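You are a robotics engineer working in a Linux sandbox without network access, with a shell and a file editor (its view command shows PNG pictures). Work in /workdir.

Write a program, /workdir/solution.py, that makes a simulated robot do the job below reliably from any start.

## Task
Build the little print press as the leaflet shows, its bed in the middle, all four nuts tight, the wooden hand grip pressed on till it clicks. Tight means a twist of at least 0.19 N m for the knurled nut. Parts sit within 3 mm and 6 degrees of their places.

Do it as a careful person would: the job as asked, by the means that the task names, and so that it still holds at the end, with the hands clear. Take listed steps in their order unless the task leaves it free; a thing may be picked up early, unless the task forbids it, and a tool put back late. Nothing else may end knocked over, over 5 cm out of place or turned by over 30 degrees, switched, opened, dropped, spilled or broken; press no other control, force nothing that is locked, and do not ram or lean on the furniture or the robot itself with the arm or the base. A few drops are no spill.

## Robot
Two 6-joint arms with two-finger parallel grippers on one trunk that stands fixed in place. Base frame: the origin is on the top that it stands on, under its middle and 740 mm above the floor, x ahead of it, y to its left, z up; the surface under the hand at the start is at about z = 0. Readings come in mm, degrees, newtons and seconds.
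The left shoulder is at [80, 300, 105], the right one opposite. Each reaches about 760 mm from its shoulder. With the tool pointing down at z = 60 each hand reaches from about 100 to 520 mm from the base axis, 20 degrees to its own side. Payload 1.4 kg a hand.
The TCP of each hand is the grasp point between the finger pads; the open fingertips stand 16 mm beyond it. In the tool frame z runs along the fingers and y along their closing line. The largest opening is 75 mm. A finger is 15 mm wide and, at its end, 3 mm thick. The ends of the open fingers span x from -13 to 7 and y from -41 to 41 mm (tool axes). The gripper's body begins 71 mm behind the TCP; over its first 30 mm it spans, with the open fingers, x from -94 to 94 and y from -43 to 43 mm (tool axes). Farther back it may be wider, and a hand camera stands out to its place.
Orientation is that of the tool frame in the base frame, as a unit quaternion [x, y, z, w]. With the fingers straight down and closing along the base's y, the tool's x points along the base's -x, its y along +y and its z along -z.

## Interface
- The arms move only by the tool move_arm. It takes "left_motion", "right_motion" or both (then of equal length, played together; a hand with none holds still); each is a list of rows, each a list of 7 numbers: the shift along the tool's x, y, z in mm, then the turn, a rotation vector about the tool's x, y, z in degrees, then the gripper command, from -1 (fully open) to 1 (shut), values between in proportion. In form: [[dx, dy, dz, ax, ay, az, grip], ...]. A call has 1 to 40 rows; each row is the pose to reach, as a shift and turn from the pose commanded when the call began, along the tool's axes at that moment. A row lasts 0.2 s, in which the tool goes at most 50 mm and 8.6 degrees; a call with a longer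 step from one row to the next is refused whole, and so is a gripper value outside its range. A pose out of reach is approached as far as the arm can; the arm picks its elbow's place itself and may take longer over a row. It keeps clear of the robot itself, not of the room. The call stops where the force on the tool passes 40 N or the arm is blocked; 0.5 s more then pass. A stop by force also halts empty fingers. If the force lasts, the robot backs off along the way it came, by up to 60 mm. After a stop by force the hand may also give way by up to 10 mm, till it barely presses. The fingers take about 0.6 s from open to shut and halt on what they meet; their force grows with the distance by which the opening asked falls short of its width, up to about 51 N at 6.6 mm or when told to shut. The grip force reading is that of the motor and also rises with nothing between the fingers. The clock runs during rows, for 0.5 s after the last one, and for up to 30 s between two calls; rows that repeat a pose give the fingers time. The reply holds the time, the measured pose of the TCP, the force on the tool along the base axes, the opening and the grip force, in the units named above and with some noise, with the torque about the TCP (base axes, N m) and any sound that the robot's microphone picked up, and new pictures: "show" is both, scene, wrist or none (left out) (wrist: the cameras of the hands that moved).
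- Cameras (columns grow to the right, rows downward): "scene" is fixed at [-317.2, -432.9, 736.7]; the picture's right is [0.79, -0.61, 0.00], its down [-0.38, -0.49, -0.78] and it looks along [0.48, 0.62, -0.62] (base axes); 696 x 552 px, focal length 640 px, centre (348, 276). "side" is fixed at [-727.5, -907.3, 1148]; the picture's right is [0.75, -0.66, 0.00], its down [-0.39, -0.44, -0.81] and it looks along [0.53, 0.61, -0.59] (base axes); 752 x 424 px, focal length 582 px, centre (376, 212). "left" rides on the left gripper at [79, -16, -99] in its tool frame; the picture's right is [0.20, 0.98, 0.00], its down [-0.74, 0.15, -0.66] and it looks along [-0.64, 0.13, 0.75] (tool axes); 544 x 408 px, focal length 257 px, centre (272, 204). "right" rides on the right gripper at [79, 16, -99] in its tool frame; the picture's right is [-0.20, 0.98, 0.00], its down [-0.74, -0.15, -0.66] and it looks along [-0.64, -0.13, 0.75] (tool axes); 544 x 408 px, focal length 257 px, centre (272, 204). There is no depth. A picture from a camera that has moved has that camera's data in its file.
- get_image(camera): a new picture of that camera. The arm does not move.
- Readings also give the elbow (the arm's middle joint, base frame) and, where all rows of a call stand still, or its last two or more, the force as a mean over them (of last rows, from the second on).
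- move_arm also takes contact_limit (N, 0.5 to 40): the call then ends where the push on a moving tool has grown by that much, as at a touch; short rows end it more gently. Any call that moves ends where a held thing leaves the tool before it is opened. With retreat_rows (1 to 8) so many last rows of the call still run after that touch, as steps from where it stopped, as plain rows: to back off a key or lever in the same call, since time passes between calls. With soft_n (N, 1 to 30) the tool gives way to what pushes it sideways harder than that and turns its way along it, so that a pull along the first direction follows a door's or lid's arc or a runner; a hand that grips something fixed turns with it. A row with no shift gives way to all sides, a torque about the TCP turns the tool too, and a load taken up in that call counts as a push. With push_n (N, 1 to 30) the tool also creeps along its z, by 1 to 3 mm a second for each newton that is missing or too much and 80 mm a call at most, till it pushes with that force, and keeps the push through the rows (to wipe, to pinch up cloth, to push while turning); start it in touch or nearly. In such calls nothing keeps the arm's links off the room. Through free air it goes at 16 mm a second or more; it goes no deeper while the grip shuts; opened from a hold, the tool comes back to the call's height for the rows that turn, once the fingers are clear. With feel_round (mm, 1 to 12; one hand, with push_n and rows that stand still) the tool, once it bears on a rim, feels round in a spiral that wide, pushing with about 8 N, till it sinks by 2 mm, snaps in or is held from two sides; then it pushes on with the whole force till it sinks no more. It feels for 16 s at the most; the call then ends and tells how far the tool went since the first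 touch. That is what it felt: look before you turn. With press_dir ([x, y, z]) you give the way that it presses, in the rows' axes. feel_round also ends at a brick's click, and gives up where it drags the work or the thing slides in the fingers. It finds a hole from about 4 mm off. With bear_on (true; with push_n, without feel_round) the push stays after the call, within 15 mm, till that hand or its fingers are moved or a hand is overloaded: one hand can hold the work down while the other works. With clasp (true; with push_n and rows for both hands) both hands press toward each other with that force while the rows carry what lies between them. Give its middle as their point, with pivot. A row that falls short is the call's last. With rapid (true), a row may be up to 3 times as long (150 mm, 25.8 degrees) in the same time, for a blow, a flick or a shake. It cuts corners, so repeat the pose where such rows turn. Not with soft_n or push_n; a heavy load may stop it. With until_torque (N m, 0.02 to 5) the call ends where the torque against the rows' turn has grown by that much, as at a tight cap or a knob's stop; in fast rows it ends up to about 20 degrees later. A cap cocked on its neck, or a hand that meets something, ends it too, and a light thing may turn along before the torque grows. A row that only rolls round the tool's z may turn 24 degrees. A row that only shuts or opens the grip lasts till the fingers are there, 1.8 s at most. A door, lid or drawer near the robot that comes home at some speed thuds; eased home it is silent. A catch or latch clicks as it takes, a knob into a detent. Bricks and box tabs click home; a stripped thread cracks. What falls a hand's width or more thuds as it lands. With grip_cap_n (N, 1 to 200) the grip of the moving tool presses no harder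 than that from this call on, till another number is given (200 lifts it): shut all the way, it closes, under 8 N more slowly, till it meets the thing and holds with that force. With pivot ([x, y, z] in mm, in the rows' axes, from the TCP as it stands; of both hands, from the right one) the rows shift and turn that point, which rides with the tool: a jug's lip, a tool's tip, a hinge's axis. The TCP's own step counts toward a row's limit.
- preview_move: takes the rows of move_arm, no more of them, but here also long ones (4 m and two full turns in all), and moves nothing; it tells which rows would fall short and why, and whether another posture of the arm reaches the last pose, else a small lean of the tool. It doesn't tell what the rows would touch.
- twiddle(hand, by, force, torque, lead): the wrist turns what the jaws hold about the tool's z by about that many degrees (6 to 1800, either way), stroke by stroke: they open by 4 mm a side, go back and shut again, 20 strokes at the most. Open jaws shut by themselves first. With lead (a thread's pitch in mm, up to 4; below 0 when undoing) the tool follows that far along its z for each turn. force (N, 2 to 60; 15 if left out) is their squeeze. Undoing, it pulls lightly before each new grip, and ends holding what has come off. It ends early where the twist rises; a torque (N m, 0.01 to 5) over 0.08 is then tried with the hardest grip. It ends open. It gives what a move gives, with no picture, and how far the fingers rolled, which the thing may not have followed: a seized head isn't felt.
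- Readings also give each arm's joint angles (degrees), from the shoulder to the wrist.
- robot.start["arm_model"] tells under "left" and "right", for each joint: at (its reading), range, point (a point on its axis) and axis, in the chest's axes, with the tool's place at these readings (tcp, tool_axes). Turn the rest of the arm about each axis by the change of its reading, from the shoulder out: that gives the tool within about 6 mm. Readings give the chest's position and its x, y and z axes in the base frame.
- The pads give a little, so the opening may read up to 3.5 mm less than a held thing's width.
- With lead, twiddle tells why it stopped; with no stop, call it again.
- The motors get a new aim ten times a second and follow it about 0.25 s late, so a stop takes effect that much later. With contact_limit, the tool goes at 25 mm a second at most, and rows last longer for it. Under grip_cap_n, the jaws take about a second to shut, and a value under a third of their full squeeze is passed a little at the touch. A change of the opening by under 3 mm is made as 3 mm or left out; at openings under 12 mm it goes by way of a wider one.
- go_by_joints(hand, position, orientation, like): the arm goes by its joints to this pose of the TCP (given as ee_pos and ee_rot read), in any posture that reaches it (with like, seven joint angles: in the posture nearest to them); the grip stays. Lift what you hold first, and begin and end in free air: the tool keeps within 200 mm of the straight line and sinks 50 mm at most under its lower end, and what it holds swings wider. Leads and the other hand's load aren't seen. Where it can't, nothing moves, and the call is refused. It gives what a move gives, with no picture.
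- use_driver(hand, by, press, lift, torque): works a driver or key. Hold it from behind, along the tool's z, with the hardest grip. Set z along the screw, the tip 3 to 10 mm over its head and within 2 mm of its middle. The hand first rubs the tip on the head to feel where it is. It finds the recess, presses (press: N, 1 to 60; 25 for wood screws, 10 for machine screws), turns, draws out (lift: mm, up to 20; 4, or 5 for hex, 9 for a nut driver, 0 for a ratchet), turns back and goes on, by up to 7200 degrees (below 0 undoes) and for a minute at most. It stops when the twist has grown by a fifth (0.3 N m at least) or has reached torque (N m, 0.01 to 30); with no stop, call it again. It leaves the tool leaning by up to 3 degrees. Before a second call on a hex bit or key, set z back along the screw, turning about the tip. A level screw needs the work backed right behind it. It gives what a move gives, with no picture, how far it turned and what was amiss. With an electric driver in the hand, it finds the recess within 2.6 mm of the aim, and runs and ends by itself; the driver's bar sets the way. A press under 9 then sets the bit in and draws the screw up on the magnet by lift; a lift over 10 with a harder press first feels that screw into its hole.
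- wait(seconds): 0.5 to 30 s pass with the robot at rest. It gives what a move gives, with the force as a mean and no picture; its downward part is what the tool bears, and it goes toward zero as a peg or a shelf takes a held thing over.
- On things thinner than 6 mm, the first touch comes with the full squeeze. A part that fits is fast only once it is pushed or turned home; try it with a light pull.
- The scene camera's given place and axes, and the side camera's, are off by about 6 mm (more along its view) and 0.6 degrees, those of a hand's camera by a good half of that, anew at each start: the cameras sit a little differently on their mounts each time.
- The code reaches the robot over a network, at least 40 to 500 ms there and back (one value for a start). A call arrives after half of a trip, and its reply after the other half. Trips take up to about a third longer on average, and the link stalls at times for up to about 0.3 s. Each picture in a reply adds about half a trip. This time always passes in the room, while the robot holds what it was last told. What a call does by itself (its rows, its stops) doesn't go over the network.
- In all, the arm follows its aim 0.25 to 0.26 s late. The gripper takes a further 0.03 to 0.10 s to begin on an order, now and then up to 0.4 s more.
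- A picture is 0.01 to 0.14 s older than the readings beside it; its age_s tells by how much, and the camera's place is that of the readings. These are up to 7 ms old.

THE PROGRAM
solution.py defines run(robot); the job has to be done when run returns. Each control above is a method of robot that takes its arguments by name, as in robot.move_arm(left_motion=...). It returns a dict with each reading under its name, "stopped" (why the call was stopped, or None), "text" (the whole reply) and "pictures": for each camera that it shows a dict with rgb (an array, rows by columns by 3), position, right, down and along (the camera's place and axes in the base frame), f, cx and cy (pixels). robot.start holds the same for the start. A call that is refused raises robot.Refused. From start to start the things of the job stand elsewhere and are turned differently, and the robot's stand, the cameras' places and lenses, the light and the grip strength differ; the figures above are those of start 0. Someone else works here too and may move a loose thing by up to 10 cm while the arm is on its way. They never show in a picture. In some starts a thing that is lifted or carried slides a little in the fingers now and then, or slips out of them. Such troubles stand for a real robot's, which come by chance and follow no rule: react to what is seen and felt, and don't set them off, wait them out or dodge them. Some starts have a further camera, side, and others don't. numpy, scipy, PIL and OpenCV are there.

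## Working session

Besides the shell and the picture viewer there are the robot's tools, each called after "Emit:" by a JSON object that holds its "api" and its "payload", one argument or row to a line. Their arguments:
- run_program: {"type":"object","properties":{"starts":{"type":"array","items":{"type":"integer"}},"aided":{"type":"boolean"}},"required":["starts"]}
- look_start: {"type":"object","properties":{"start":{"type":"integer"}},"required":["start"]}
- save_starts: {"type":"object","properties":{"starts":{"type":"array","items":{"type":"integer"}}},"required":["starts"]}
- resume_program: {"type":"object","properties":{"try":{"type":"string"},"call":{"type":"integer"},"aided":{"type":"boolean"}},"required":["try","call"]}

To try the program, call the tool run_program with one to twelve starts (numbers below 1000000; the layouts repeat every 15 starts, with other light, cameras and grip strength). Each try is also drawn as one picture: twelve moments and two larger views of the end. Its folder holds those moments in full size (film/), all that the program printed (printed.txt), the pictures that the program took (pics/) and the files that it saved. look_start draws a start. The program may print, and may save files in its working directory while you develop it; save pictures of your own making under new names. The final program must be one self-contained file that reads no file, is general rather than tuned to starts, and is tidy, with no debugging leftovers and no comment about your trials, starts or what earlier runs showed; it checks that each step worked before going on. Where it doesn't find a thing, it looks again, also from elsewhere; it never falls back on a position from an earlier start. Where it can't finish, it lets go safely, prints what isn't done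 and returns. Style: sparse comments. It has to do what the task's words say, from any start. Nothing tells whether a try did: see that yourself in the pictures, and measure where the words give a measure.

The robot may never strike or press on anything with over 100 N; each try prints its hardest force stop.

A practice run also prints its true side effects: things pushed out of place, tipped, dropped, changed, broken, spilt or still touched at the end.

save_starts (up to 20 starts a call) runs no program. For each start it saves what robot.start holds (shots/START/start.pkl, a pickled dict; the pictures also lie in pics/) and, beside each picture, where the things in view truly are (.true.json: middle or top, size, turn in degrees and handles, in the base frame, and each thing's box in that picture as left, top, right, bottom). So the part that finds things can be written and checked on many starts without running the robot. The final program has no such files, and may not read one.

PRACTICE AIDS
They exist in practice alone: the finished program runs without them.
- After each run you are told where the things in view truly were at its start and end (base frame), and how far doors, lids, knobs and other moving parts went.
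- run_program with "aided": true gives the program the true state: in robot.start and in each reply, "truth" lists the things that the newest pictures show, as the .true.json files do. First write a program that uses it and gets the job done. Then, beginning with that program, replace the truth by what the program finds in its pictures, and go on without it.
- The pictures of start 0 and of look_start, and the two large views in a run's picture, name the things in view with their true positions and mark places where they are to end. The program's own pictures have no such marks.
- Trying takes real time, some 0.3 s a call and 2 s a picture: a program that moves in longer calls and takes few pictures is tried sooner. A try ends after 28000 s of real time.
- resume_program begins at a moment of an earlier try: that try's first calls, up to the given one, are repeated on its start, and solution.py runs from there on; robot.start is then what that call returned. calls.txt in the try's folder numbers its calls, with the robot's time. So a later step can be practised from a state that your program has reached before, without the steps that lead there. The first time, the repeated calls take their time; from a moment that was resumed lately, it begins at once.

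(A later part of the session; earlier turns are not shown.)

```bash
cd /workdir; cat src/a_geom.py src/b_parts.py
```

```text
"""Assemble the little print press with two soft arms, guided by the hand cameras."""
import collections
import itertools

import cv2
import numpy as np
from scipy import ndimage
from scipy.spatial.transform import Rotation


# ---------------------------------------------------------------- geometry (mm, 4x4 poses)

EYE = np.eye(3)
UP = EYE[2]
RNG = np.random.default_rng(0)


def pose(rot=EYE, pos=(0, 0, 0)):
    m = np.eye(4)
    m[:3, :3], m[:3, 3] = rot, pos
    return m


def shift(x=0.0, y=0.0, z=0.0):
    return pose(pos=(x, y, z))


def turn(axis, degrees):
    c, s = np.cos(np.radians(degrees)), np.sin(np.radians(degrees))
    i, j = (axis + 1) % 3, (axis + 2) % 3
    m = np.eye(4)
    m[i, i], m[i, j], m[j, i], m[j, j] = c, -s, s, c
    return m


def flat(x, y, z, yaw):
    return shift(x, y, z) @ turn(2, yaw)


def inv(m):
    return pose(m[:3, :3].T, -m[:3, :3].T @ m[:3, 3])


def carry(m, points):
    return np.asarray(points) @ m[:3, :3].T + m[:3, 3]


def exp6(x):
    return pose(cv2.Rodrigues(np.array(x[3:], float))[0], x[:3])


def log6(m):
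    return np.r_[m[:3, 3], Rotation.from_matrix(m[:3, :3]).as_rotvec()]


def adjoint(m):
    """Takes a small motion from the axes of m into the axes that m is given in."""
    a = np.zeros((6, 6))
    a[:3, :3] = a[3:, 3:] = m[:3, :3]
    a[:3, 3:] = np.cross(EYE, m[:3, 3]) @ m[:3, :3]
    return a


def spread(mm, degrees):
    return np.diag(np.r_[np.broadcast_to(mm, 3), np.radians(np.broadcast_to(degrees, 3))] ** 2)


def apart(a, b):
    x = log6(inv(a) @ b)
    return np.linalg.norm(x[:3]), np.degrees(np.linalg.norm(x[3:]))


def between(a, b, mm, degrees):
    """Poses on the straight way from a to b, without a."""
    x = log6(inv(a) @ b)
    n = int(max(1, np.ceil(np.linalg.norm(x[:3]) / mm), np.ceil(np.degrees(np.linalg.norm(x[3:])) / degrees)))
    return [a @ exp6(x * i / n) for i in range(1, n + 1)]


def heading(m):
    return np.degrees(np.arctan2(m[1, 0], m[0, 0]))


def wrap(degrees, period=360):
    return (degrees + period / 2) % period - period / 2


DOWN = turn(1, 180)


def pointing(yaw, pitch=0.0, lean=0.0):
    """The tool's attitude: camera behind, looking along yaw, fingers pitched forward and leant aside."""
    return turn(2, yaw) @ turn(0, lean) @ turn(1, -pitch) @ DOWN


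class Shape:
    """Boxes and rods along the axes, with the edges that a camera can find on them."""

    def __init__(self, colour=None, rough=0.0):
        self.colour, self.rough = colour, rough
        self.centres, self.halves, self.axes = np.zeros((0, 3)), np.zeros((0, 3)), np.zeros((0, 3))
        self.painted = np.zeros(0, bool)
        self.lines, self.limbs = [], []

    def solid(self, centre, half, axis=None, painted=True):
        self.centres, self.halves = np.vstack([self.centres, centre]), np.vstack([self.halves, half])
        self.axes = np.vstack([self.axes, np.zeros(3) if axis is None else EYE[axis]])
        self.painted = np.r_[self.painted, painted]
        return self

    def line(self, p, q, step=3.0):
        p, d = np.array(p, float), np.subtract(q, p)
        n = max(1, int(np.linalg.norm(d) / step))
        self.lines.append((p + np.outer(np.arange(n) + 0.5, d / n), np.tile(d / np.linalg.norm(d), (n, 1)), np.zeros((n, 3))))
        return self

    def loop(self, corners, step=3.0):
        for p, q in zip(corners, np.roll(corners, -1, 0)):
            self.line(p, q, step)
        return self

    def ring(self, centre, axis, radius, n=14):
        a = (np.arange(n)[:, None] + 0.5) * 2 * np.pi / n
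        u, v = EYE[(axis + 1) % 3], EYE[(axis + 2) % 3]
        self.lines.append((centre + radius * (np.cos(a) * u + np.sin(a) * v), np.cos(a) * v - np.sin(a) * u, np.zeros((n, 3))))
        return self

    def prism(self, outline, half_width, step=3.0):
        """Edges of an outline in x and z, drawn out along y."""
        for y in (-half_width, half_width):
            self.loop([(x, y, z) for x, z in outline], step)
        for x, z in outline:
            self.line((x, -half_width, z), (x, half_width, z), step * 0.7)
        return self

    def slab(self, half_x, half_y, bottom, top, step=3.0):
        self.solid((0, 0, (bottom + top) / 2), (half_x, half_y, (top - bottom) / 2))
        return self.prism([(-half_x, bottom), (half_x, bottom), (half_x, top), (-half_x, top)], half_y, step)

    def rod(self, centre, axis, radius, low, high, step=3.0, painted=True):
        middle = np.array(centre, float) + EYE[axis] * (low + high) / 2
        self.solid(middle, np.where(EYE[axis] > 0, (high - low) / 2, radius), axis, painted)
        n = max(1, int((high - low) / step))
        self.limbs.append((middle, axis, radius, ((np.arange(n) + 0.5) / n - 0.5) * (high - low)))
        return self

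    def edges(self, eye):
        """Points on the edges, their directions, the way out for those on a rod's side, and each edge's number."""
        lines = list(self.lines)
        for middle, axis, radius, along in self.limbs:
            out = (eye - middle) * (1 - EYE[axis])
            k = min(1.0, radius / np.linalg.norm(out))
            out /= np.linalg.norm(out)
            for side in (1, -1):
                rim = np.tile(k * out + side * np.sqrt(1 - k * k) * np.cross(EYE[axis], out), (len(along), 1))
                lines.append((middle + radius * rim + np.outer(along, EYE[axis]), np.tile(EYE[axis], (len(along), 1)), rim))
        numbers = np.repeat(np.arange(len(lines)), [len(line[0]) for line in lines])
        return *map(np.vstack, zip(*lines)), numbers

    def entry(self, eye, points, grow=0.0):
        """For each solid and ray from eye to a point (reached at 1): where the ray goes in."""
        d = points - eye
        d = np.where(np.abs(d) < 1e-9, 1e-9, d)[None]
        o, half = (eye - self.centres)[:, None], self.halves[:, None] + grow
        a, b = (-half - o) / d, (half - o) / d
        near, far = np.minimum(a, b).max(2), np.maximum(a, b).min(2)
        rods = self.axes.any(1)
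        if rods.any():
            across = 1 - self.axes[rods][:, None]
            dd, od = (d * d * across).sum(2), (o[rods] * d * across).sum(2)
            root = od * od - dd * ((o[rods] ** 2 * across).sum(2) - (half[rods] * across).max(2) ** 2)
            width = np.sqrt(np.maximum(root, 0))
            near[rods] = np.where(root > 0, np.maximum(near[rods], (-od - width) / dd), np.inf)
            far[rods] = np.minimum(far[rods], (width - od) / dd)
        return np.where((near < far) & (far > 0), near, np.inf)

    def distance(self, points):
        d = np.abs(points[None] - self.centres[:, None])
        q = d - self.halves[:, None]
        rods = self.axes.any(1)
        if rods.any():
            axes, half = self.axes[rods][:, None], self.halves[rods][:, None]
            radial = np.sqrt((d[rods] ** 2 * (1 - axes)).sum(2)) - (half * (1 - axes)).max(2)
            q[rods] = np.stack([radial, (q[rods] * axes).sum(2), np.full_like(radial, -1e3)], 2)
        return (np.sqrt((np.maximum(q, 0) ** 2).sum(2)) + np.minimum(q.max(2), 0)).min(0)

    def moved(self, m):
        """A copy, turned by right angles and shifted."""
        shape, rot = Shape(self.colour, self.rough), m[:3, :3].round()
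        shape.centres, shape.painted = carry(m, self.centres), self.painted
        shape.halves, shape.axes = self.halves @ np.abs(rot.T), self.axes @ np.abs(rot.T)
        shape.lines = [(carry(m, points), tangents @ rot.T, outs) for points, tangents, outs in self.lines]
        shape.limbs = [(carry(m, middle), np.abs(rot[:, axis]).argmax(), *rest) for middle, axis, *rest in self.limbs]
        return shape

    def cages(self):
        """For each solid, points that span it."""
        box = np.array(list(itertools.product((1, -1), repeat=3)))
        drum = np.array([(z, np.cos(a), np.sin(a)) for z in (1, -1) for a in np.radians(np.arange(0, 360, 30))])
        return [centre + half * (np.roll(drum, axis.argmax(), 1) if axis.any() else box)
                for centre, half, axis in zip(self.centres, self.halves, self.axes)]

    def bounds(self):
        return (self.centres - self.halves).min(0), (self.centres + self.halves).max(0)

    def corners(self):
        return np.array(list(itertools.product(*np.transpose(self.bounds()))))

    def core(self):
        """Points spread through the painted solids."""
        points = RNG.uniform(*self.bounds(), (6000, 3))
        paint = Shape()
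        for i in np.flatnonzero(self.painted):
            paint.solid(self.centres[i], self.halves[i], self.axes[i].argmax() if self.axes[i].any() else None)
        return points[paint.distance(points) < 0][:400]

    def hull(self):
        """Points on the outside, for clearance checks."""
        points = np.vstack([self.edges(eye)[0] for eye in ((500, 900, 0), (-500, 0, 900))])[::2]
        return np.c_[points, np.zeros(len(points))]


# ---------------------------------------------------------------- the kit

PLATE, POST_TOP = 14.0, 109.0
THREAD, LEAD, TIGHT = 7.5, 1.25, 0.42
POST_X, POST_Y, FORK_X, FORK_Y = 52.0, 28.0, 31.2, 64.9
SIGNS = list(itertools.product((1, -1), repeat=2))


def base_shape():
    shape = Shape("black").slab(69.3, 89.5, 1.5, PLATE, 4)
    floor, top = PLATE + 21.8, PLATE + 34.6
    fork = ((-8.2, PLATE), (8.2, PLATE), (8.2, top), (3.6, top), (3.6, floor), (-3.6, floor), (-3.6, top), (-8.2, top))
    for sx, sy in SIGNS:
        x, y = sx * POST_X, sy * POST_Y
        shape.rod((x, y, 0), 2, 3.95, PLATE + 1, POST_TOP - 3, 4, False).ring((x, y, POST_TOP), 2, 3.0, 14)
        shape.solid((x, y, POST_TOP - 1.5), (3.3, 3.3, 1.5), 2, False)
        x, y = sx * FORK_X, sy * FORK_Y
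        shape.solid((x, y, (PLATE + floor) / 2), (2.4, 8.2, (floor - PLATE) / 2))
        for side in (1, -1):
            shape.solid((x, y + side * 5.9, (PLATE + top) / 2), (2.4, 2.3, (top - PLATE) / 2))
            shape.loop([(x + side * 2.4, y + dy, z) for dy, z in fork], 5)
    return shape


def block_shape(colour, height, notch):
    shape = Shape(colour).solid((0, 0, (height - notch) / 2), (40, 8, (height - notch) / 2))
    cut = [(4.6, height), (4.6, height - notch), (-4.6, height - notch), (-4.6, height)] if notch else []
    shape.prism([(-39.85, 0), (39.85, 0), (39.85, height)] + cut + [(-39.85, height)], 7.88, 2.5)
    for side in (1, -1):
        if notch:
            shape.solid((side * 22.3, 0, height - notch / 2), (17.7, 8, notch / 2))
        shape.ring((side * POST_Y, 0, height), 2, 4.7, 20).ring((side * POST_Y, 0, 0), 2, 4.7, 20)
    return shape


def roller_shape(colour, radius, face, half, pin, back, front):
    shape = Shape(colour).rod((0, 0, 0), 0, radius, 1 - half, half - 1, 5).solid((0, 0, 0), (half, face, face), 0, False)
    for side, end in ((-1, back), (1, front)):
        shape.ring((side * half, 0, 0), 0, face, int(14 + 2 * radius)).ring((side * end, 0, 0), 0, pin - 0.7, 8)
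        shape.rod((0, 0, 0), 0, pin, *sorted((side * half, side * end)), 3, False)
    return shape


def bed_shape():
    return Shape("clay").slab(85.8, 27.75, 0, 8).loop([(30.8, 18.6, 8), (-30.8, 18.6, 8), (-30.8, -18.6, 8), (30.8, -18.6, 8)])


def lino_shape():
    shape = Shape("grey").slab(29.9, 17.9, 0, 8, 2)
    shape.painted[0] = False
    return shape.solid((0, 0, 7.6), (29.95, 17.95, 0.45))


def nut_shape():
    shape = Shape("black", 0.35).rod((0, 0, 0), 2, 12.45, 6, 16, 2).solid((0, 0, 3), (8, 8, 3), 2)
    shape.ring((0, 0, 16), 2, 12.45, 46).ring((0, 0, 6), 2, 12.45, 46).ring((0, 0, 0), 2, 8, 16)
    return shape.ring((0, 0, 16), 2, 4.5, 10).ring((0, 0, 0), 2, 4.5, 10)


def wheel_shape():
    shape = Shape("walnut", 0.4).rod((0, 0, 0), 0, 26, -8.5, 8.5, 2).ring((-8.5, 0, 0), 0, 4.1, 16)
    shape.rod((0, 0, 0), 0, 9.8, 8.5, 12.3, 2, False).ring((12.3, 0, 0), 0, 9.8, 20)
    return shape.ring((-8.5, 0, 0), 0, 26, 50).ring((8.5, 0, 0), 0, 26, 50)


def rack_shape():
    """The board and cradles round the brass roller."""
    shape = Shape().solid((0, 20, 2.5), (73, 106, 2.5))
    for side, (y, x) in itertools.product((1, -1), ((-60, 50), (0, 50), (55, 32), (105, 32))):
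        shape.solid((side * x, y, 13), (4, 8, 13))
    return shape


class Kind:
    """A sort of part in one way of lying. Its x runs along it, and the fingers close along its y.

    along, lows: where the fingertips may take it. turns: the turns that leave it as it was.
    perches: the heights of its origin on its stand. seats: its places on the base. entry: how
    far from its seat it first meets its guides. flips: the turns in a hand that it takes to set it upright.
    """

    def __init__(self, name, shape, count=1, perches=(), width=0, along=(0,), lows=(), turns=((0, 0), (180, 0)),
                 seats=(), entry=0.0, stand=None, flips=0):
        self.name, self.shape, self.count, self.perches, self.width = name, shape, count, perches, width
        self.seats, self.entry, self.stand, self.home, self.slots = seats, entry, stand, self, (0,)
        self.family, self.frame, self.tumbles, self.flips = self, np.eye(4), [], flips
        self.turns = [(turn(2, yaw) @ turn(0, roll), abs(roll) / 20) for yaw, roll in turns]
        self.rolls = any(roll for yaw, roll in turns)
        self.period = min([yaw for yaw, roll in turns if yaw] + [360])
        self.size, self.rise = np.ptp(shape.bounds(), axis=0).max(), max(0.0, -shape.bounds()[0][2])
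        self.span = min(self.size / 2, 45) if self.size > 55 else 0
        self.core, self.hull = shape.core(), shape.hull()
        self.grips = []
        for yaw in (0, 180) if self.period == 360 else (0,):
            for s, low, pitch in itertools.product(along, lows, range(-70, 71, 5) if flips else PITCHES):
                attitude = pointing(yaw, pitch)
                tips = carry(attitude, [(7.5, 0, 16), (-5, 0, 16), (-17, 0, 2)])[:, 2].min()
                grip = shift(s - 10 * attitude[0, 2], 0, low - tips) @ attitude
                cost = abs(s - along[0]) / 18 + abs(low - lows[0]) / 7 + (abs(pitch - 10) / (50 if flips else 22)) ** 1.5
                self.grips.append((cost, grip))
        self.grips.sort(key=lambda option: option[0])

    def tumble(self, rot, flips, along, lows, turns=((0, 0),), colour=None):
        """Add a way in which the part may lie after a fall."""
        low, high = self.shape.moved(rot).bounds()
        frame = shift(*-(low + high)[:2] / 2, -low[2]) @ rot
        kind = Kind(self.name, self.shape.moved(frame), 0, (), high[1] - low[1], along, lows, turns, flips=flips)
        kind.family, kind.frame = self, frame
        if colour:
            kind.shape.colour, kind.shape.painted = colour, np.ones_like(kind.shape.painted)
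        self.tumbles.append(kind)

    def ways_down(self, rest):
        """Poses in which a held part can be let go to lie as rest, in the axes of that, each with its cost."""
        links = [np.eye(4)] if rest is self else [rest.frame @ m @ inv(self.frame) for m, _ in self.family.turns]
        links = {tuple(link[2, :3].round(2) + 0): link for link in links if abs(link[2, 1]) < 0.01}
        points, ways = np.vstack(self.shape.cages()), []
        for link, tilt in itertools.product(links.values(), range(-80, 81, 5 if self.flips else 10)):
            level, tilted = carry(link, points), carry(link @ turn(1, tilt), points)
            pivot = tilted[:, 2].argmin()
            lever = carry(link, self.core.mean(0)) - level[pivot]
            balance = np.degrees(np.arctan2(abs(lever @ np.cross(link[:3, 1], UP)), lever[2])) + 1e-3
            # A plate can only be turned past its edge if it is let go a little above the table.
            for height in (0, 12, 24) if abs(tilt) > 55 else (0,):
                if abs(tilt) < max(balance - 10, 1):
                    way = shift(*(level - tilted)[pivot, :2], height - rest.rise - tilted[pivot, 2]) @ link @ turn(1, tilt)
                    ways += [(m @ way, cost + 3 * (tilt / balance) ** 2 + abs(tilt) / 10 + height / 12) for m, cost in rest.turns]
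        return ways


PITCHES = (-45, -30, -20, -10, 0, 8, 15, 22, 30, 40, 50)
ROLLS = (0, 15, -15, 30, -30)
ROLLING = tuple(itertools.product((0, 180), ROLLS))
EITHER_WAY, ROUND = ((0, 0), (180, 0)), tuple((yaw, 0) for yaw in range(0, 360, 20))
BLOCK_ALONG = (0, 8, -8, 16, -16)


def block_seats(level):
    return [flat(side * POST_X, 0, PLATE + level, 90) for side in (1, -1)]


BASE = Kind("press base", base_shape())
LEAFLET = Shape().solid((45, 0, 150), (55, 222, 160))
SHORT = Kind("short bearing block", block_shape("teal", 21.9, 8.7), 2, (), 16, BLOCK_ALONG, (10, 13),
             seats=block_seats(0), entry=POST_TOP - PLATE)
GUIDE = Kind("white guide roller", roller_shape("white", 5.6, 4.9, 28.1, 3.0, 38, 38), 2, (11, 21), 12, (0, 10, -10), (-3.5,),
             ROLLING, [flat(0, side * FORK_Y, PLATE + 24.2, 0) for side in (1, -1)], 16.5)
STEEL = Kind("steel roller", roller_shape("grey", 12.9, 12.2, 43, 3.9, 61, 61), 1, (22,), 26, (0, 7, -7, 14), (-8, -6),
             ROLLING, [flat(0, 0, PLATE + 17.2, 0)], 17.5)
BED = Kind("bed", bed_shape(), 1, (13,), 56, (0, 15, -15, 30, -30, 42, -42, 48, -48), (-2.5, 2),
           seats=[flat(0, 0, PLATE + 30.2, 90)], entry=4.5, stand=Shape().solid((0, 0, 6.5), (60, 22, 6.5)))
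LINO = Kind("lino block", lino_shape(), 1, (), 36, (0, 10, -10), (4.5,),
            seats=[flat(0, 0, PLATE + 35.2, 90)], entry=3)
TALL = Kind("tall bearing block", block_shape("red", 38.4, 8.4), 2, (), 16, BLOCK_ALONG, (16, 22, 27),
            seats=block_seats(22), entry=POST_TOP - PLATE - 22)
BRASS = Kind("brass roller", roller_shape("brass", 12.9, 12.2, 43, 3.9, 61, 80), 1, (22,), 26, (0, 7, -7, 14, -14), (-8, -6),
             tuple((0, roll) for roll in ROLLS), [flat(0, 0, PLATE + 56.1, yaw) for yaw in (0, 180)], 17.5, rack_shape())
YOKE = Kind("yoke", block_shape("yellow", 19.8, 0), 2, (), 16, BLOCK_ALONG + (22, -22), (4, 7.5, 11),
            seats=block_seats(60.5), entry=POST_TOP - PLATE - 60.5)
NUT = Kind("nut", nut_shape(), 4, (), 25, (0,), (7,), ROUND,
           [shift(sx * POST_X, sy * POST_Y, PLATE + 80.5) for sx, sy in SIGNS], POST_TOP - PLATE - 80.5)
WHEEL = Kind("hand grip", wheel_shape(), 1, (31,), 52, (0,), (-8,), ((0, 0), (0, 30), (0, -30)),
             [flat(side * 71.5, 0, PLATE + 56.1, 90 - 90 * side) for side in (1, -1)], 17,
             Shape().solid((0, 0, 2.5), (28, 33, 2.5)).solid((11.8, 0, 8), (2, 26, 7)).solid((-11.8, 0, 8), (2, 26, 7)))
GUIDE.home, GUIDE.slots = BRASS, (55, 105)
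STEEL.home, STEEL.slots = BRASS, (-60,)
# How short of their seats these are let go, and how much more is allowed.
STOPS = {NUT: (THREAD, 3.0), WHEEL: (1.5, 3.5)}
BEARERS = {LINO: BED, WHEEL: BRASS}
BED_ENDS = Kind("bed", BED.shape, 1, (), 56, (79, -79, 70, -70), (2, 5.5))
PARTS = (SHORT, GUIDE, STEEL, BED, LINO, TALL, BRASS, YOKE, NUT, WHEEL)

ENDS = (26, -26, 18, -18, 0)
for block in (SHORT, TALL, YOKE):
    block.tumble(turn(0, 90), 2, ENDS, (3,), EITHER_WAY if block is YOKE else ((0, 0),))
    block.tumble(turn(1, 90), 1, (0, 4, -4), (60, 50), EITHER_WAY if block is YOKE else ((0, 0),))
    if block is not YOKE:
        block.tumble(turn(0, 180), 2, ENDS, (block.shape.bounds()[1][2] - 17,), EITHER_WAY)
BED.tumble(turn(0, 180), 1, (70, -70, 55, -55, 30, -30), (1.8,), EITHER_WAY)
LINO.tumble(turn(0, 180), 1, (18, -18, 23, -23, 0), (1.8,), EITHER_WAY, "pale")
NUT.tumble(turn(0, 180), 2, (0,), (3, 6), ROUND)
NUT.tumble(turn(1, 90), 1, (3, 5), (7, 4))
WHEEL.tumble(turn(1, -90), 1, (0,), (2,), ROUND)
WHEEL.tumble(turn(1, 90), 1, (0,), (5,), ROUND)
# Paints that can be taken for each other.
ALIKE = (("black",), ("teal",), ("red",), ("yellow", "brass"), ("grey", "white"), ("clay",), ("walnut",), ("pale",))
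```

```bash
cd /workdir; cat src/c_vision.py
```

```text
# ---------------------------------------------------------------- pictures

def ramp(x, low, high):
    return np.clip((x - low) / (high - low), 0, 1)


# How much a pixel looks like each paint, from log(R/G), log(B/G) and log(G) less those of the table.
PAINTS = {
    "teal": lambda a, b, g: ramp(-a, 0.4, 0.7),
    "red": lambda a, b, g: ramp(a, 0.32, 0.55),
    "yellow": lambda a, b, g: ramp(-b, 0.25, 0.55) * ramp(-a, -0.35, -0.25),
    "brass": lambda a, b, g: ramp(-b, 0.12, 0.35) * ramp(-a, -0.45, -0.3),
    "black": lambda a, b, g: ramp(b - a, 0.2, 0.45) * ramp(-g, 0.0, 0.35) * ramp(a, -0.6, -0.45),
    "grey": lambda a, b, g: ramp(b - a, 0.2, 0.45) * ramp(g, -0.85, -0.5) * ramp(a, -0.6, -0.45),
    "white": lambda a, b, g: ramp(b - a, 0.2, 0.42) * ramp(g, -0.3, 0.1) * ramp(a, -0.6, -0.45),
    "clay": lambda a, b, g: ramp(a + 0.4 * b, 0.05, 0.12) * ramp(-a, -0.45, -0.33) * ramp(g, -1.3, -0.9),
    "walnut": lambda a, b, g: ramp(-g + 2 * (a + 0.6 * b), 0.55, 1.0) * ramp(-a, -0.5, -0.35) * ramp(a, -0.13, -0.03),
    "pale": lambda a, b, g: ramp(b, 0.03, 0.1) * ramp(-b, -0.33, -0.25) * ramp(g, -0.3, -0.05),
    "paper": lambda a, b, g: ramp(b - a, 0.3, 0.48) * ramp(g, -0.7, -0.4),
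}
GAMMA = 2.2


def blur(image, sigma):
    return cv2.GaussianBlur(image, (0, 0), sigma)


def lookup(image, uv, how=cv2.INTER_LINEAR):
    return cv2.remap(image, np.asarray(uv, np.float32), None, how, borderMode=cv2.BORDER_CONSTANT)


class View:
    """One picture, with the maps that searching and fitting need."""

    def __init__(self, picture):
        self.rgb = np.asarray(picture["rgb"], np.float32)
        self.f, self.centre = picture["f"], np.array([picture["cx"], picture["cy"]]) - 0.5
        axes = np.c_[picture["right"], picture["down"], picture["along"]]
        self.camera = pose(Rotation.from_matrix(axes).as_matrix(), picture["position"])
        self.free = np.zeros(self.rgb.shape[:2], np.uint8)
        self.free[3:-3, 3:-3] = 1
        log = np.log(blur(self.rgb, 0.7) + 6)
        tint = np.dstack([log[..., 0] - log[..., 1], log[..., 2] - log[..., 1], log[..., 1]])
        wood = tint[::4, ::4].reshape(-1, 3)
        wood = wood[(np.abs(wood - (0.3, -0.52, 4.9)) < (0.13, 0.18, 0.75)).all(1)]
        self.tint = tint - np.float32(np.median(wood, 0) if len(wood) > 150 else (0.29, -0.48, 4.85))
        self.smooth = blur(self.rgb, 0.6)
        gx, gy = (cv2.Sobel(self.smooth, -1, *order, scale=1 / 8) for order in ((1, 0), (0, 1)))
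        xx, yy, xy = (gx * gx).sum(2), (gy * gy).sum(2), (gx * gy).sum(2)
        self.grain = np.dstack([xx - yy, 2 * xy]) / (xx + yy + 60)[..., None]
        self.linear = blur(255 * (self.rgb / 255) ** GAMMA, 0.5)
        self.paints, self.maps = {}, {}

    def paint(self, colour):
        if colour not in self.paints:
            self.paints[colour] = PAINTS[colour](*self.tint.transpose(2, 0, 1)).astype(np.float32)
        return self.paints[colour]

    def cues(self, colour, sigma):
        """The direction of the edges and the slope of a paint, blurred."""
        key = colour, round(3 * np.log(sigma))
        if key not in self.maps:
            paint = self.paint(colour) if colour else np.zeros_like(self.free, np.float32)
            maps = np.dstack([self.grain] + [cv2.Sobel(paint, -1, *order, scale=0.4) for order in ((1, 0), (0, 1))])
            sigma = np.exp(key[1] / 3)
            self.maps[key] = blur(maps * self.free[..., None], sigma) * np.float32(np.hypot(1, 0.7 * sigma))
        return self.maps[key]

    def project(self, points):
        return points[..., :2] / np.maximum(points[..., 2:], 1) * self.f + self.centre

    def rays(self, uv):
        uv = np.asarray(uv, float)
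        return np.concatenate([(uv - self.centre) / self.f, np.ones_like(uv[..., :1])], -1)

    def on_level(self, uv, z):
        d = self.rays(uv) @ self.camera[:3, :3].T
        return self.camera[:3, 3] + d * (z - self.camera[2, 3]) / np.minimum(d[..., 2:], -1e-3)

    def shows(self, points):
        return lookup(self.free, self.project(points)[None], cv2.INTER_NEAREST)[0] > 0

    def cover(self, mask, cages, at, margin=1):
        """Clear the mask within the hull of each set of points."""
        for points in cages:
            points = carry(inv(self.camera) @ at, points)
            points = points[points[:, 2] > 5]
            if len(points) > 2:
                hull = cv2.convexHull(np.int32(np.clip(self.project(points), -3000, 3000).round()))
                cv2.fillConvexPoly(mask, hull, 0)
                cv2.polylines(mask, [hull], True, 0, 2 * margin)


class Outline:
    """The edges of a shape that should show, given its pose in the camera's axes."""

    def __init__(self, view, shape, seen, others):
        eye = inv(seen)[:3, 3]
        points, tangents, outs, numbers = shape.edges(eye)
        self.whole = shape.entry(eye, points, -0.3).min(0, initial=np.inf) >= 1
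        keep = self.whole & view.shows(carry(seen, points))
        for other, at in others:
            if keep.any():
                own = inv(at) @ seen
                hidden = other.entry(carry(own, eye), carry(own, points[keep]), 0.8).min(0) < 1
                keep[np.flatnonzero(keep)[hidden]] = False
        self.share = keep.sum() / max(1, self.whole.sum())
        points, tangents, outs, numbers = points[keep], tangents[keep], outs[keep], numbers[keep]
        uv = view.project(carry(seen, points))
        along = view.project(carry(seen, points + 0.1 * tangents)) - uv
        length = np.linalg.norm(along, axis=1)
        keep = length > 0.008 * view.f / np.linalg.norm(eye)
        self.points, self.uv, self.outs = points[keep], uv[keep], outs[keep]
        self.members = numbers[keep, None] == np.unique(numbers[keep])
        self.weights = self.members @ (self.members.sum(0) + 3.0) ** -0.5
        self.normals = (along[keep] / length[keep, None])[:, ::-1] * (1, -1)
        self.inward = np.zeros(len(self.uv))
        if shape.colour and len(self.uv):
            for side in (1, -1):
                ends = carry(inv(seen), view.rays(self.uv + 1.2 * side * self.normals))
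                hits = shape.entry(eye, ends)
                self.inward += side * (np.isfinite(hits.min(0)) & shape.painted[hits.argmin(0)])

    def slopes(self, view, seen):
        """How a small motion of the shape moves each edge across itself, in pixels."""
        p = carry(seen, self.points)
        push = np.c_[self.normals, -(self.normals * p[:, :2]).sum(1) / p[:, 2]] * view.f / p[:, 2:] @ seen[:3, :3]
        return np.c_[push, np.cross(self.points, push)]

    def pattern(self, count):
        """Some of the samples, and the weights with which the picture's cues there count for a match."""
        pick = RNG.permutation(len(self.uv))[:count]
        (nx, ny), inward, weights = self.normals[pick].T, self.inward[pick], self.weights[pick, None]
        return pick, np.float32(np.c_[nx * nx - ny * ny, 2 * nx * ny, inward * nx, inward * ny] * weights / weights.sum()).ravel()

    def match(self, view, reach):
        """Offset and strength of the nearest clear edge across each sample."""
        t = np.arange(-reach - 1.5, reach + 1.51, 0.5)
        across = self.uv[:, None] + t[:, None] * self.normals[:, None]
        along = self.normals[:, None, ::-1] * (1, -1)
        slope = []
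        for image in (view.smooth, view.linear):
            profile = sum(lookup(image, across + k * along, cv2.INTER_CUBIC) for k in (-1, 0, 1)) / 3
            slope.append(np.linalg.norm(profile[:, 2:] - profile[:, :-2], axis=2))
        t, rows = t[2:-2], np.arange(len(self.uv))
        before, here, after = slope[1][:, :-2], slope[1][:, 1:-1], slope[1][:, 2:]
        strength = slope[0][:, 1:-1] * ((here >= before) & (here > after))
        best = (np.sqrt(strength) * np.exp(-(t / reach) ** 2)).argmax(1)
        a, b, c = before[rows, best], here[rows, best], after[rows, best]
        offset = t[best] + 0.25 * (a - c) / np.minimum(a - 2 * b + c, -1e-6)
        return offset, np.sqrt(ramp(strength[rows, best], 3.5, 24))


def search_pose(view, colour, line, guess, doubt, tried):
    """The pose within the doubt at which an outline matches best, away from those tried before."""
    slopes, prior = line.slopes(view, guess), np.linalg.inv(doubt)
    gain = slopes.T @ slopes / len(slopes)
    pick, weights = line.pattern(170)
    points = line.points[pick]
    tries = RNG.multivariate_normal(np.zeros(6), doubt * 1.5, 1600)
    tries[0] = 0
    sigma = np.clip(np.sqrt(np.trace(gain @ doubt)) / 3, 1.2, 6)
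    while True:
        rot = guess[:3, :3] @ Rotation.from_rotvec(tries[:, 3:]).as_matrix()
        uv = view.project(points @ rot.transpose(0, 2, 1) + carry(guess, tries[:, :3])[:, None])
        score = lookup(view.cues(colour, sigma), uv).reshape(len(tries), -1) @ weights
        score -= 0.005 * ((tries @ prior) * tries).sum(1)
        for other in tried:
            score -= np.abs((tries - log6(inv(guess) @ other)) @ slopes[pick].T).max(1) < 3 + sigma
        best = tries[np.argsort(-score)[:24]]
        if sigma < 0.9:
            return guess @ exp6(best[0])
        near = np.linalg.inv(prior * 2 + gain * 3 / sigma ** 2)
        tries = np.vstack([best, np.repeat(best, 28, 0) + RNG.multivariate_normal(np.zeros(6), near, 24 * 28)])
        sigma *= 0.7


def locate(view, shape, guess, doubt, others, odds=0.0, rounds=3):
    """Fits from the guess and from searches round it, first with the paint's help and then by the edges alone."""
    line, fits = Outline(view, shape, guess, others), [Fit(view, shape, guess, doubt, others, odds, guess)]
    for i in range(rounds if len(line.uv) >= 12 else 0):
        if i == 0 or max(fit.quality for fit in fits) < 0.9:
            start = search_pose(view, None if i else shape.colour, line, guess, doubt, [fit.seen for fit in fits[2:]])
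            fits.append(Fit(view, shape, guess, doubt, others, odds, start))
    return fits


class Fit:
    """A shape's pose in the camera's axes, drawn from a start to the nearest edges of a picture."""

    def __init__(self, view, shape, guess, doubt, others, odds, start):
        self.view, self.shape, self.others, self.odds = view, shape, others, odds
        self.guess, self.seen, self.prior = guess, start, np.linalg.inv(doubt)
        self.info, self.quality, self.colour, self.share = np.zeros((6, 6)), 0.0, 0.0, 0.0
        self.refine()

    def refine(self):
        view = self.view
        rough = self.shape.rough * view.f / np.linalg.norm(self.seen[:3, 3])
        for reach in np.add((2.5, 2.0, 1.5, 1.5), rough):
            line = self.outline = Outline(view, self.shape, self.seen, self.others)
            if len(line.uv) < 12:
                self.info, self.quality = np.zeros((6, 6)), 0.0
                return
            offset, strength = line.match(view, reach)
            slopes, x = line.slopes(view, self.seen), np.zeros(7)
            # Shading makes rods look thinner or thicker: that is the seventh unknown.
            slopes = np.c_[slopes, (slopes[:, :3] * line.outs).sum(1)]
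            pull = np.r_[self.prior @ log6(inv(self.guess) @ self.seen), 0]
            for _ in range(4):
                weight = strength ** 2 / (1 + ((offset - slopes @ x) / (0.4 * reach)) ** 2) ** 2 / 0.3 ** 2
                # The samples of one edge share part of their error.
                shared = weight[:, None] * line.members
                weighted = weight[:, None] * slopes - shared @ (shared.T @ slopes / (shared.sum(0)[:, None] + 0.25 ** -2))
                info = weighted.T @ slopes + np.diag([0] * 6 + [3.0])
                x = np.linalg.solve(info + np.pad(self.prior, (0, 1)), weighted.T @ offset - pull)
            self.info = info[:6, :6] - np.outer(info[:6, 6], info[:6, 6]) / info[6, 6]
            self.seen = self.seen @ exp6(x[:6])
            self.quality = np.average(np.minimum(1, 2 * strength) * (np.abs(offset - slopes @ x) < 0.8 + rough / 2), weights=line.weights)
        self.share = line.share
        if self.shape.colour:
            self.weigh_colour()

    def strain(self):
        away = log6(inv(self.guess) @ self.seen)
        return away @ self.prior @ away

    def merit(self, paint=0.3):
        return self.quality + paint * self.colour - 0.006 * self.strain() - self.odds

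    def covers(self, pixels):
        """The share of these pixels that the shape accounts for."""
        back = inv(self.seen)
        return np.isfinite(self.shape.entry(back[:3, 3], carry(back, self.view.rays(pixels[::5])), 1).min(0)).mean()

    def weigh_colour(self):
        """How much more of the paint lies inside the outline than just outside it."""
        view, line = self.view, self.outline
        rim = line.inward != 0
        if rim.any():
            inward = (line.inward[:, None] * line.normals)[rim]
            inside, deeper, outside = lookup(view.paint(self.shape.colour), [line.uv[rim] + k * inward for k in (2, 5, -2.5)])
            self.colour = np.mean(np.maximum(inside, deeper) - outside)


def proposals(view, kind, pixels, level):
    """Poses at which a thing of this kind matches the picture best, on this patch of paint."""
    centre = kind.core.mean(0)
    middle = view.on_level(pixels.mean(0), level + centre[2])
    size = kind.size * view.f / np.linalg.norm(middle - view.camera[:3, 3])
    spots = pixels[RNG.integers(len(pixels), size=260)] + RNG.normal(0, size / 30, (260, 2))
    spots[:100] = pixels.mean(0) + RNG.normal(0, size / 16, (100, 2))
    cues, found = view.cues(kind.shape.colour, np.clip(size / 32, 1.2, 6)), []
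    for yaw in range(0, kind.period, 10) if kind.period > 20 else (0,):
        seen = inv(view.camera) @ flat(*middle, yaw) @ shift(*-centre)
        line = Outline(view, kind.shape, seen, ())
        if line.share > 0.45 and len(line.uv) >= 12:
            pick, weights = line.pattern(130)
            scores = lookup(cues, line.uv[pick] - pixels.mean(0) + spots[:, None]).reshape(len(spots), -1) @ weights
            found.append((scores.max(), yaw, flat(*view.on_level(spots[scores.argmax()], level + centre[2]), yaw) @ shift(*-centre)))
    best = []
    for score, yaw, at in sorted(found, key=lambda option: -option[0]):
        if all(abs(wrap(yaw - other[1], kind.period)) > 25 and score > 0.7 * other[0] for other in best):
            best.append((score, yaw, at))
    return [(score, at) for score, _, at in best[:3]]
```

```bash
cd /workdir; cat src/d_body.py src/e_arm.py
```

```text
# ---------------------------------------------------------------- the arms' build

LINKS = ((20, 0, 0), (0, 0, 264), (245, 0, 60), (74, 0, 0), (0, 0, 0), (166.3, 0, -44))
JOINT_AXES = (2, 1, 1, 1, 2, 0)
LOW, HIGH = np.array([-173, -88, -88, -88, -88, -118]), np.array([148, 118, 85, 88, 88, 118])
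OPEN = 75.0
# The four middle joints with the hand drawn up, and drawn in.
TUCKS = ((-8, -8, 75, 0), (-42, 26, 80, 0))
# A finger's cross-sections: z, front x, back x, thickness.
FINGER = np.array([(16, 7.5, -5, 3), (2, 7.5, -17.3, 5), (-7, 7.5, -23.3, 6.5), (-31, 8, -41, 15.2),
                   (-53, 9, -67, 25), (-63, 10, -90, 25)])
# The balls by which the robot itself reckons a finger.
FINGER_GUARDS = np.array([(2, 3, 2, 13), (0, 17, -52, 17), (-33, -12, -53, 45)])
# Balls round the arm: the joint that carries each, its centre and its radius.
LINK_BALLS = ((1, (0, 0, 190), 38), (2, (0, 0, 0), 50), (2, (55, 0, 55), 48), (2, (120, 0, 60), 38), (2, (185, 0, 60), 38),
              (3, (0, 0, 0), 46), (3, (40, 0, 40), 36), (3, (74, 0, 55), 38), (3, (74, 0, 0), 38))


def frames(foot, q):
    """The frame of each joint, and last that of the tool."""
    m, out = shift(*foot), []
    for axis, angle, link in zip(JOINT_AXES, q, LINKS):
        m = m @ turn(axis, angle)
        out.append(m)
        m = m @ shift(*link)
    return out + [m @ turn(1, 90)]


def joints(foot, tool):
    """The joint angles for tool poses; a pose out of reach gets a stretched elbow."""
    wrist = tool[..., :3, :] @ (-44, 0, -166.3, 1) - foot
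    swing = np.arctan2(wrist[..., 1], wrist[..., 0])
    c, s = np.cos(swing)[..., None], np.sin(swing)[..., None]
    ahead, aside = c * tool[..., 0, :] + s * tool[..., 1, :], c * tool[..., 1, :] - s * tool[..., 0, :]
    pitch = np.arctan2(-tool[..., 2, 2], ahead[..., 2])
    out = np.hypot(wrist[..., 0], wrist[..., 1]) - 20 - 74 * np.cos(pitch)
    up, fore = wrist[..., 2] + 74 * np.sin(pitch), np.hypot(245, 60)
    bend = np.arccos(np.clip((out ** 2 + up ** 2 - 264 ** 2 - fore ** 2) / (2 * 264 * fore), -1, 1))
    shoulder = np.arctan2(out, up) - np.arctan2(fore * np.sin(bend), 264 + fore * np.cos(bend))
    elbow = bend - np.arctan2(245, 60)
    return np.degrees(np.stack([swing, shoulder, elbow, pitch - shoulder - elbow, np.arcsin(np.clip(aside[..., 2], -1, 1)),
                                np.arctan2(aside[..., 0], aside[..., 1])], -1))


def leeway(foot, q):
    """Degrees left to the nearest joint limit, or to a nearly stretched elbow."""
    q = q * (np.sign(foot[1]), 1, 1, 1, 1, 1)
    return np.minimum(np.minimum(q - LOW, HIGH - q).min(-1), (q[..., 2] + 56) / 2)


def jacobian(chain):
    """The tool's motion in its own axes for a degree of each joint."""
    back = inv(chain[-1])
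    return np.radians(np.transpose([adjoint(back @ m)[:, 3 + axis] for m, axis in zip(chain, JOINT_AXES)]))


def gravity_load(chain):
    """Rough torque of the arm's weight on the shoulder, elbow and first two wrist joints (N m)."""
    at = [m[:3, 3] for m in chain]
    masses = (((at[1] + at[2]) / 2, 10), ((at[2] + at[3]) / 2, 10), (at[4], 7), (carry(chain[6], (-35, 0, -90)), 8))
    return np.array([np.cross(sum((p - at[j]) * weight for p, weight in masses[j - 1:]), -UP) @ chain[j][:3, JOINT_AXES[j]]
                     for j in range(1, 5)]) / 1000


def finger_points():
    points = []
    for z in np.linspace(16, -63, 18):
        front, back, thick = (np.interp(-z, -FINGER[:, 0], FINGER[:, i]) for i in (1, 2, 3))
        points += [(x, y, z, 0) for x in np.linspace(back, front, int((front - back) / 5) + 2) for y in (0, thick)]
        points += [(x, y, z, 0) for y in np.linspace(0, thick, int(thick / 5) + 2)[1:-1] for x in (back, front)]
    return np.array(points)


FINGER_POINTS = finger_points()
PALM = np.array([(x, y, z, 6) for x in np.linspace(-87, 4, 12) for y in np.linspace(-44, 44, 12) for z in (-69, -82)
                 if z == -69 or abs(y) == 44 or x in (-87, 4)])


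def housing_balls(sign):
    """The gripper's motor, the camera and its stick."""
    return np.array([(-44, 0, -105, 36), (-44, 0, -140, 36), (5, -8 * sign, -125, 16), (30, -11 * sign, -120, 14),
                     (55, -14 * sign, -115, 14), (85, -17 * sign, -107, 25)], float)


Hand = collections.namedtuple("Hand", "balls guards")
MIRROR = (1, -1, 1, 1)


def hand_balls(sign, gap):
    finger, guard = FINGER_POINTS + (0, gap / 2, 0, 0), FINGER_GUARDS + (0, gap / 2, 0, 0)
    return Hand(np.vstack([finger, finger * MIRROR, PALM, housing_balls(sign)]),
                np.vstack([guard, guard * MIRROR, (85, -19 * sign, -110, 23)]))


def guard_gap(foot, q, guards):
    """About how far a hand is from where the robot halts it, short of its own feet and upper arm."""
    chain = frames(foot, q)
    points, other = carry(chain[-1], guards[:, :3]), foot * (1, -1, 1)
    starts = np.array([carry(chain[1], (-9, 0, -16)), carry(chain[0], (8, 0, -1)), other, foot - (0, 67, 67), other - (0, 67, 67)])
    runs = np.array([280 * chain[1][:3, 2], UP, UP, (0, 134, 0), (0, 134, 0)])
    off = points[:, None] - starts
    off -= np.clip((off * runs).sum(2) / (runs ** 2).sum(1), 0, 1)[..., None] * runs
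    return (np.linalg.norm(off, axis=2) - (40, 48, 55, 38, 38) - guards[:, 3:]).min()


def hand_shape(sign, gap):
    shape = Shape().solid((-41.5, 0, -75.5), (51.5, 50, 12.5))
    for side, z in itertools.product((1, -1), (-60, -52, -44, -36, -28, -20, -12, -4, 4, 12)):
        front, back, thick = (np.interp(2 - z, -FINGER[:, 0], FINGER[:, i]) for i in (1, 2, 3))
        shape.solid(((front + back) / 2, side * (gap + thick) / 2, z), ((front - back) / 2, thick / 2, 4))
    for *centre, radius in housing_balls(sign):
        shape.solid(centre, (radius,) * 3, 2)
    return shape


def link_balls(chain):
    return np.array([(*carry(chain[j], centre), radius) for j, centre, radius in LINK_BALLS])


def placed(m, balls):
    return np.c_[carry(m, balls[:, :3]), balls[:, 3]]


def finger_outline():
    """The open fingers' outline as the hand camera sees it."""
    shape = Shape().solid((0, 0, -80), (30, 40, 1))
    for side in (1, -1):
        inner = [(x, side * OPEN / 2, z) for x, z in ((7, 16), (-4.8, 16), (-17.3, 2), (-23.3, -7), (-37.3, -27))]
        outer = [(7, side * (OPEN / 2 + y), z) for y, z in ((0, 16), (2.55, 16), (6.35, -7), (15.1, -31))]
        for corners in (inner, outer):
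            for p, q in zip(corners, corners[1:]):
                shape.line(p, q, 1.4)
    return shape


FINGERS = Kind("fingers", finger_outline())


def trunk_shape(feet):
    shape = Shape().solid((0, 0, 30), (58, 58, 30), 2).solid((-10, 0, 400), (42, 42, 400), 2)
    for x, y, z in feet:
        shape.solid((x, y, 32), (42, 42, 32), 2).solid((x + 8, y, z), (52, 52, 45), 2).solid((x, y, 2), (40, 102, 2))
    return shape


class Room:
    """What one arm has to keep clear of."""

    FAR = 36.0

    def __init__(self, arm, obstacles, left_edge):
        self.arm, self.left_edge, self.offset = arm, left_edge, arm.q - arm.read_q
        self.obstacles = [(shape, inv(at)) for shape, at in obstacles]
        boxes = np.array([carry(at, shape.corners()) for shape, at in obstacles])
        self.lows, self.highs = boxes.min(1), boxes.max(1)

    def gap_to(self, balls):
        points, radii = balls[:, :3], balls[:, 3]
        low, high = points - (radii + self.FAR)[:, None], points + (radii + self.FAR)[:, None]
        least = self.FAR
        for i in np.flatnonzero(((self.lows < high.max(0)) & (self.highs > low.min(0))).all(1)):
            near = ((high > self.lows[i]) & (low < self.highs[i])).all(1)
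            if near.any():
                shape, back = self.obstacles[i]
                least = min(least, (shape.distance(carry(back, points[near])) - radii[near]).min())
        return least

    def clearance(self, q, hand):
        chain = frames(self.arm.foot, q)
        balls, links = placed(chain[-1], hand.balls), link_balls(chain)
        both = np.vstack([balls, links])
        own = carry(inv(chain[1]), balls[:, :3])
        own[:, 2] -= np.clip(own[:, 2], 0, 264)
        own = (np.linalg.norm(own, axis=1) - balls[:, 3]).min() - 40
        own = min(own, (guard_gap(self.arm.foot, q - self.offset, hand.guards) + 2) / 2.3)
        # The gap to its own body is known well, so it needs less to spare.
        return min((both[:, 2] - both[:, 3]).min(), self.left_edge - (both[:, 1] + both[:, 3]).max(),
                   own + 3 * max(0, own - 5), self.gap_to(balls), self.gap_to(links))

    def routes(self, start, goal, hand):
        """Clear ways from start to goal, each as the joint angles to pass."""
        foot = self.arm.foot
        ends = [(frames(foot, q)[-1][:3, 3], self.clearance(q, hand) - 1.5) for q in (start, goal)]

        def clear(a, b, margin=10):
            length, t = np.radians(np.abs(b - a)) @ (480, 450, 400, 260, 190, 110) + 1, 0.0
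            while t < 1:
                q = a + t * (b - a)
                tcp = frames(foot, q)[-1][:3, 3]
                spare = self.clearance(q, hand) - min(margin, *(c + 0.2 * np.linalg.norm(tcp - p) for p, c in ends))
                if spare < 0:
                    return False
                t += (spare + 9) / length
            return True

        def tucked(q, share, tuck):
            return q + share * (np.r_[q[0], tuck, q[5]] - q)

        def allowed(q):
            return leeway(foot, q) >= min(4, leeway(foot, start), leeway(foot, goal))

        shares = sorted(itertools.product((0, 0.2, 0.45, 0.7, 1), repeat=2), key=sum)
        for margin, tuck, (a, b) in itertools.product((16, 10), TUCKS, shares):
            stops = [start, tucked(start, a, tuck), tucked(goal, b, tuck), goal]
            if all(map(allowed, stops)) and all(clear(p, q, margin) for p, q in zip(stops, stops[1:]) if np.any(p != q)):
                yield stops
        # Else grow a tree of ways from each end till the two meet.
        trees = [[start]], [[goal]]
        for step in range(700):
            near, far = trees[step % 2], trees[1 - step % 2]
            way = near[RNG.integers(len(near))]
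            if RNG.random() < 0.4:
                q = joints(foot, shift(*RNG.normal((0, 0, 40), 22)) @ frames(foot, way[-1])[-1])
            else:
                q = tucked(way[-1], RNG.random() / 2, TUCKS[RNG.integers(2)]) + RNG.normal(0, (14, 10, 10, 8, 12, 22)) * RNG.random()
            if allowed(q) and clear(way[-1], q):
                near.append(way + [q])
                rest = min(far, key=lambda other: np.abs(other[-1] - q).max() + RNG.uniform(0, 30))
                if clear(q, rest[-1]):
                    stops = near[-1] + rest[::-1]
                    yield stops[::-1] if step % 2 else stops


# ---------------------------------------------------------------- moving an arm

class Trouble(Exception):
    """A step did not work out."""


class Slip(Trouble):
    """A held part has moved in the fingers or left them."""


# What is unknown of an arm: joint offsets, give under weight, passing errors (degrees), the camera's seat.
ARM_DOUBT = np.r_[np.full(6, 2.2), 0.2, 0.25, 0.8, 0.8, np.full(6, 0.25), 2, 2, 4, np.radians([0.22, 0.22, 0.22])]
PASSING = slice(10, 16)


class Arm:
    """One arm. Poses are true ones unless called read: the errors between them are learnt from pictures."""

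    def __init__(self, robot, side, errors):
        self.robot, self.side, self.errors = robot, side, errors
        self.sign = 1 if side == "left" else -1
        self.foot = np.add(robot.start["chest position"], (60, 300 * self.sign, 0))
        self.take(robot.start)
        self.sent, self.opening, self.load, self.last_seen = self.read, OPEN, None, self.read_q
        self.heard, self.failed = "", []
        self.seat = inv(self.read) @ View(robot.start["pictures"][side]).camera

    def take(self, reply):
        def reading(name):
            return reply[f"{self.side}_{name}"]
        self.read = pose(Rotation.from_quat(reading("ee_rot")).as_matrix(), reading("ee_pos"))
        self.read_q, self.gap = joints(self.foot, self.read), reading("finger_gap")
        self.force, self.moment = np.array(reading("force")), np.array(reading("moment"))

    def error_terms(self, q):
        return np.c_[np.eye(6), np.eye(6)[:, 1:5] * gravity_load(frames(self.foot, q)), np.eye(6)]

    @property
    def q(self):
        return self.read_q + self.error_terms(self.read_q) @ self.errors[:16]

    @property
    def at(self):
        return frames(self.foot, self.q)[-1]

    @property
    def mount(self):
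        return self.seat @ exp6(self.errors[16:])

    def leeway(self, tools):
        return leeway(self.foot, joints(self.foot, tools) - (self.q - self.read_q))

    def as_read(self, q):
        read = q
        for _ in range(2):
            read = q - self.error_terms(read) @ self.errors[:16]
        return frames(self.foot, read)[-1]

    def hand(self, gap=None):
        hand = hand_balls(self.sign, self.gap if gap is None else gap)
        return hand._replace(balls=np.vstack([hand.balls, placed(self.load.local, self.load.kind.hull)])) if self.load else hand

    def body(self, q):
        """The links and the hand as obstacles for the other arm."""
        chain, links = frames(self.foot, q), Shape()
        upper = placed(chain[1], np.array([(0, 0, 65, 42), (0, 0, 130, 38)]))
        for *centre, radius in np.vstack([upper, link_balls(chain)]):
            links.solid(centre, (radius,) * 3, 2)
        return [(links, np.eye(4)), (hand_shape(self.sign, self.gap), chain[-1])]

    def motion(self, reads):
        moves = [log6(inv(self.sent) @ read) for read in reads]
        return {f"{self.side}_motion": [np.r_[x[:3], np.degrees(x[3:]), 1 - 2 * self.opening / OPEN].tolist() for x in moves]}

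    def may(self, stops):
        """Ask whether the robot would let the arm go through these joint angles, for its own body."""
        lengths = np.r_[0, np.cumsum(np.abs(np.diff(stops, axis=0)).max(1) + 1e-3)]
        marks = np.unique(np.r_[np.linspace(0, lengths[-1], 20), lengths[-20:]])[1:]
        path = np.transpose([np.interp(marks, lengths, angles) for angles in np.transpose(stops)])
        try:
            return "robot's body" not in self.robot.preview_move(**self.motion(map(self.as_read, path)))["text"]
        except self.robot.Refused:
            return True

    def play(self, reads, mm=45.0, degrees=8.0, free=True, **options):
        """Go through these read poses. Tells whether the arm got to the end without a stop."""
        path = []
        for read in reads:
            path += between(path[-1] if path else self.sent, read, mm, degrees)
        while path:
            chunk, path = path[:40], path[40:]
            try:
                reply = self.robot.move_arm(**self.motion(chunk), **options)
            except self.robot.Refused as refusal:
                raise Trouble(f"a move was refused: {refusal}") from None
            self.take(reply)
            self.heard += " ".join(line for line in reply["text"].splitlines() if line.startswith("heard"))
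            if reply["stopped"] or "out of reach" in reply["text"]:
                note("  stop", self.side, reply["stopped"], self.force, [t for t in reply["text"].split("\n") if "reach" in t])  #D
                self.sent = self.read
                return False
            self.sent = chunk[-1]
        if free:
            # Part of what the arm fell short by will last: allow for it in the next move.
            short = log6(inv(self.sent) @ self.read)
            self.sent = self.sent @ exp6(short * np.repeat((np.clip(np.linalg.norm(short[:3]) / 3, 0.45, 0.9), 0.45), 3))
        return True

    def line(self, tool, mm=12.0, degrees=4.0, **options):
        steps = between(self.at, tool, 25, 10)
        return self.play([self.as_read(joints(self.foot, step)) for step in steps], mm, degrees, **options)

    def follow(self, stops, pace=1.0):
        """Go through these joint angles, easing in and out of each."""
        reads = []
        for a, b in zip(stops, stops[1:]):
            if np.any(a != b):
                mm, degrees = apart(frames(self.foot, a)[-1], frames(self.foot, b)[-1])
                n = int(max(mm / 27, degrees / 5.5, np.abs(b - a).max() / 6) / pace) + 2
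                reads += [self.as_read(a + (b - a) * (3 - 2 * t) * t * t) for t in np.arange(1, n + 1) / n]
        return self.play(reads)

    def settle(self, tool, tolerance, way=UP, points=((0, 0, 16),), tries=5):
        """Nudge the arm till these points of the tool lie true, above all across the given way."""
        for _ in range(tries + 1):
            off = carry(self.at, points) - carry(tool, points)
            miss = np.linalg.norm(off - 0.6 * np.outer(off @ way, way), axis=1).max()
            if miss < tolerance or _ == tries:
                return miss
            self.line(tool)

    def fingers(self, opening, **options):
        self.opening = opening
        self.play([self.sent] * 2, free=False, **options)

    def holds(self, kind):
        return -5 < self.gap - kind.width < 4

    def check_hold(self):
        if self.load and not (self.holds(self.load.kind) if self.load.sure else self.gap > 3):
            raise Slip(f"the {self.load.kind.name} has slipped")

    def rest(self):
        self.take(self.robot.wait(seconds=0.5))

    def picture(self):
        self.rest()
        view = View(self.robot.get_image(camera=self.side)["pictures"][self.side])
        view.camera = self.at @ self.mount
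        return view

    def mask(self, view):
        """Rule out the hand's own parts in its picture."""
        fingers = [[(x, side * (self.gap / 2 + y), z) for z, front, rear, thick in pair for x in (front, rear) for y in (0, thick + 1)]
                   for side in (1, -1) for pair in zip(FINGER, FINGER[1:])]
        view.cover(view.free, fingers + [list(itertools.product((10, -93), (-52, 52), (-60.5, -90)))], self.at, 3)
```

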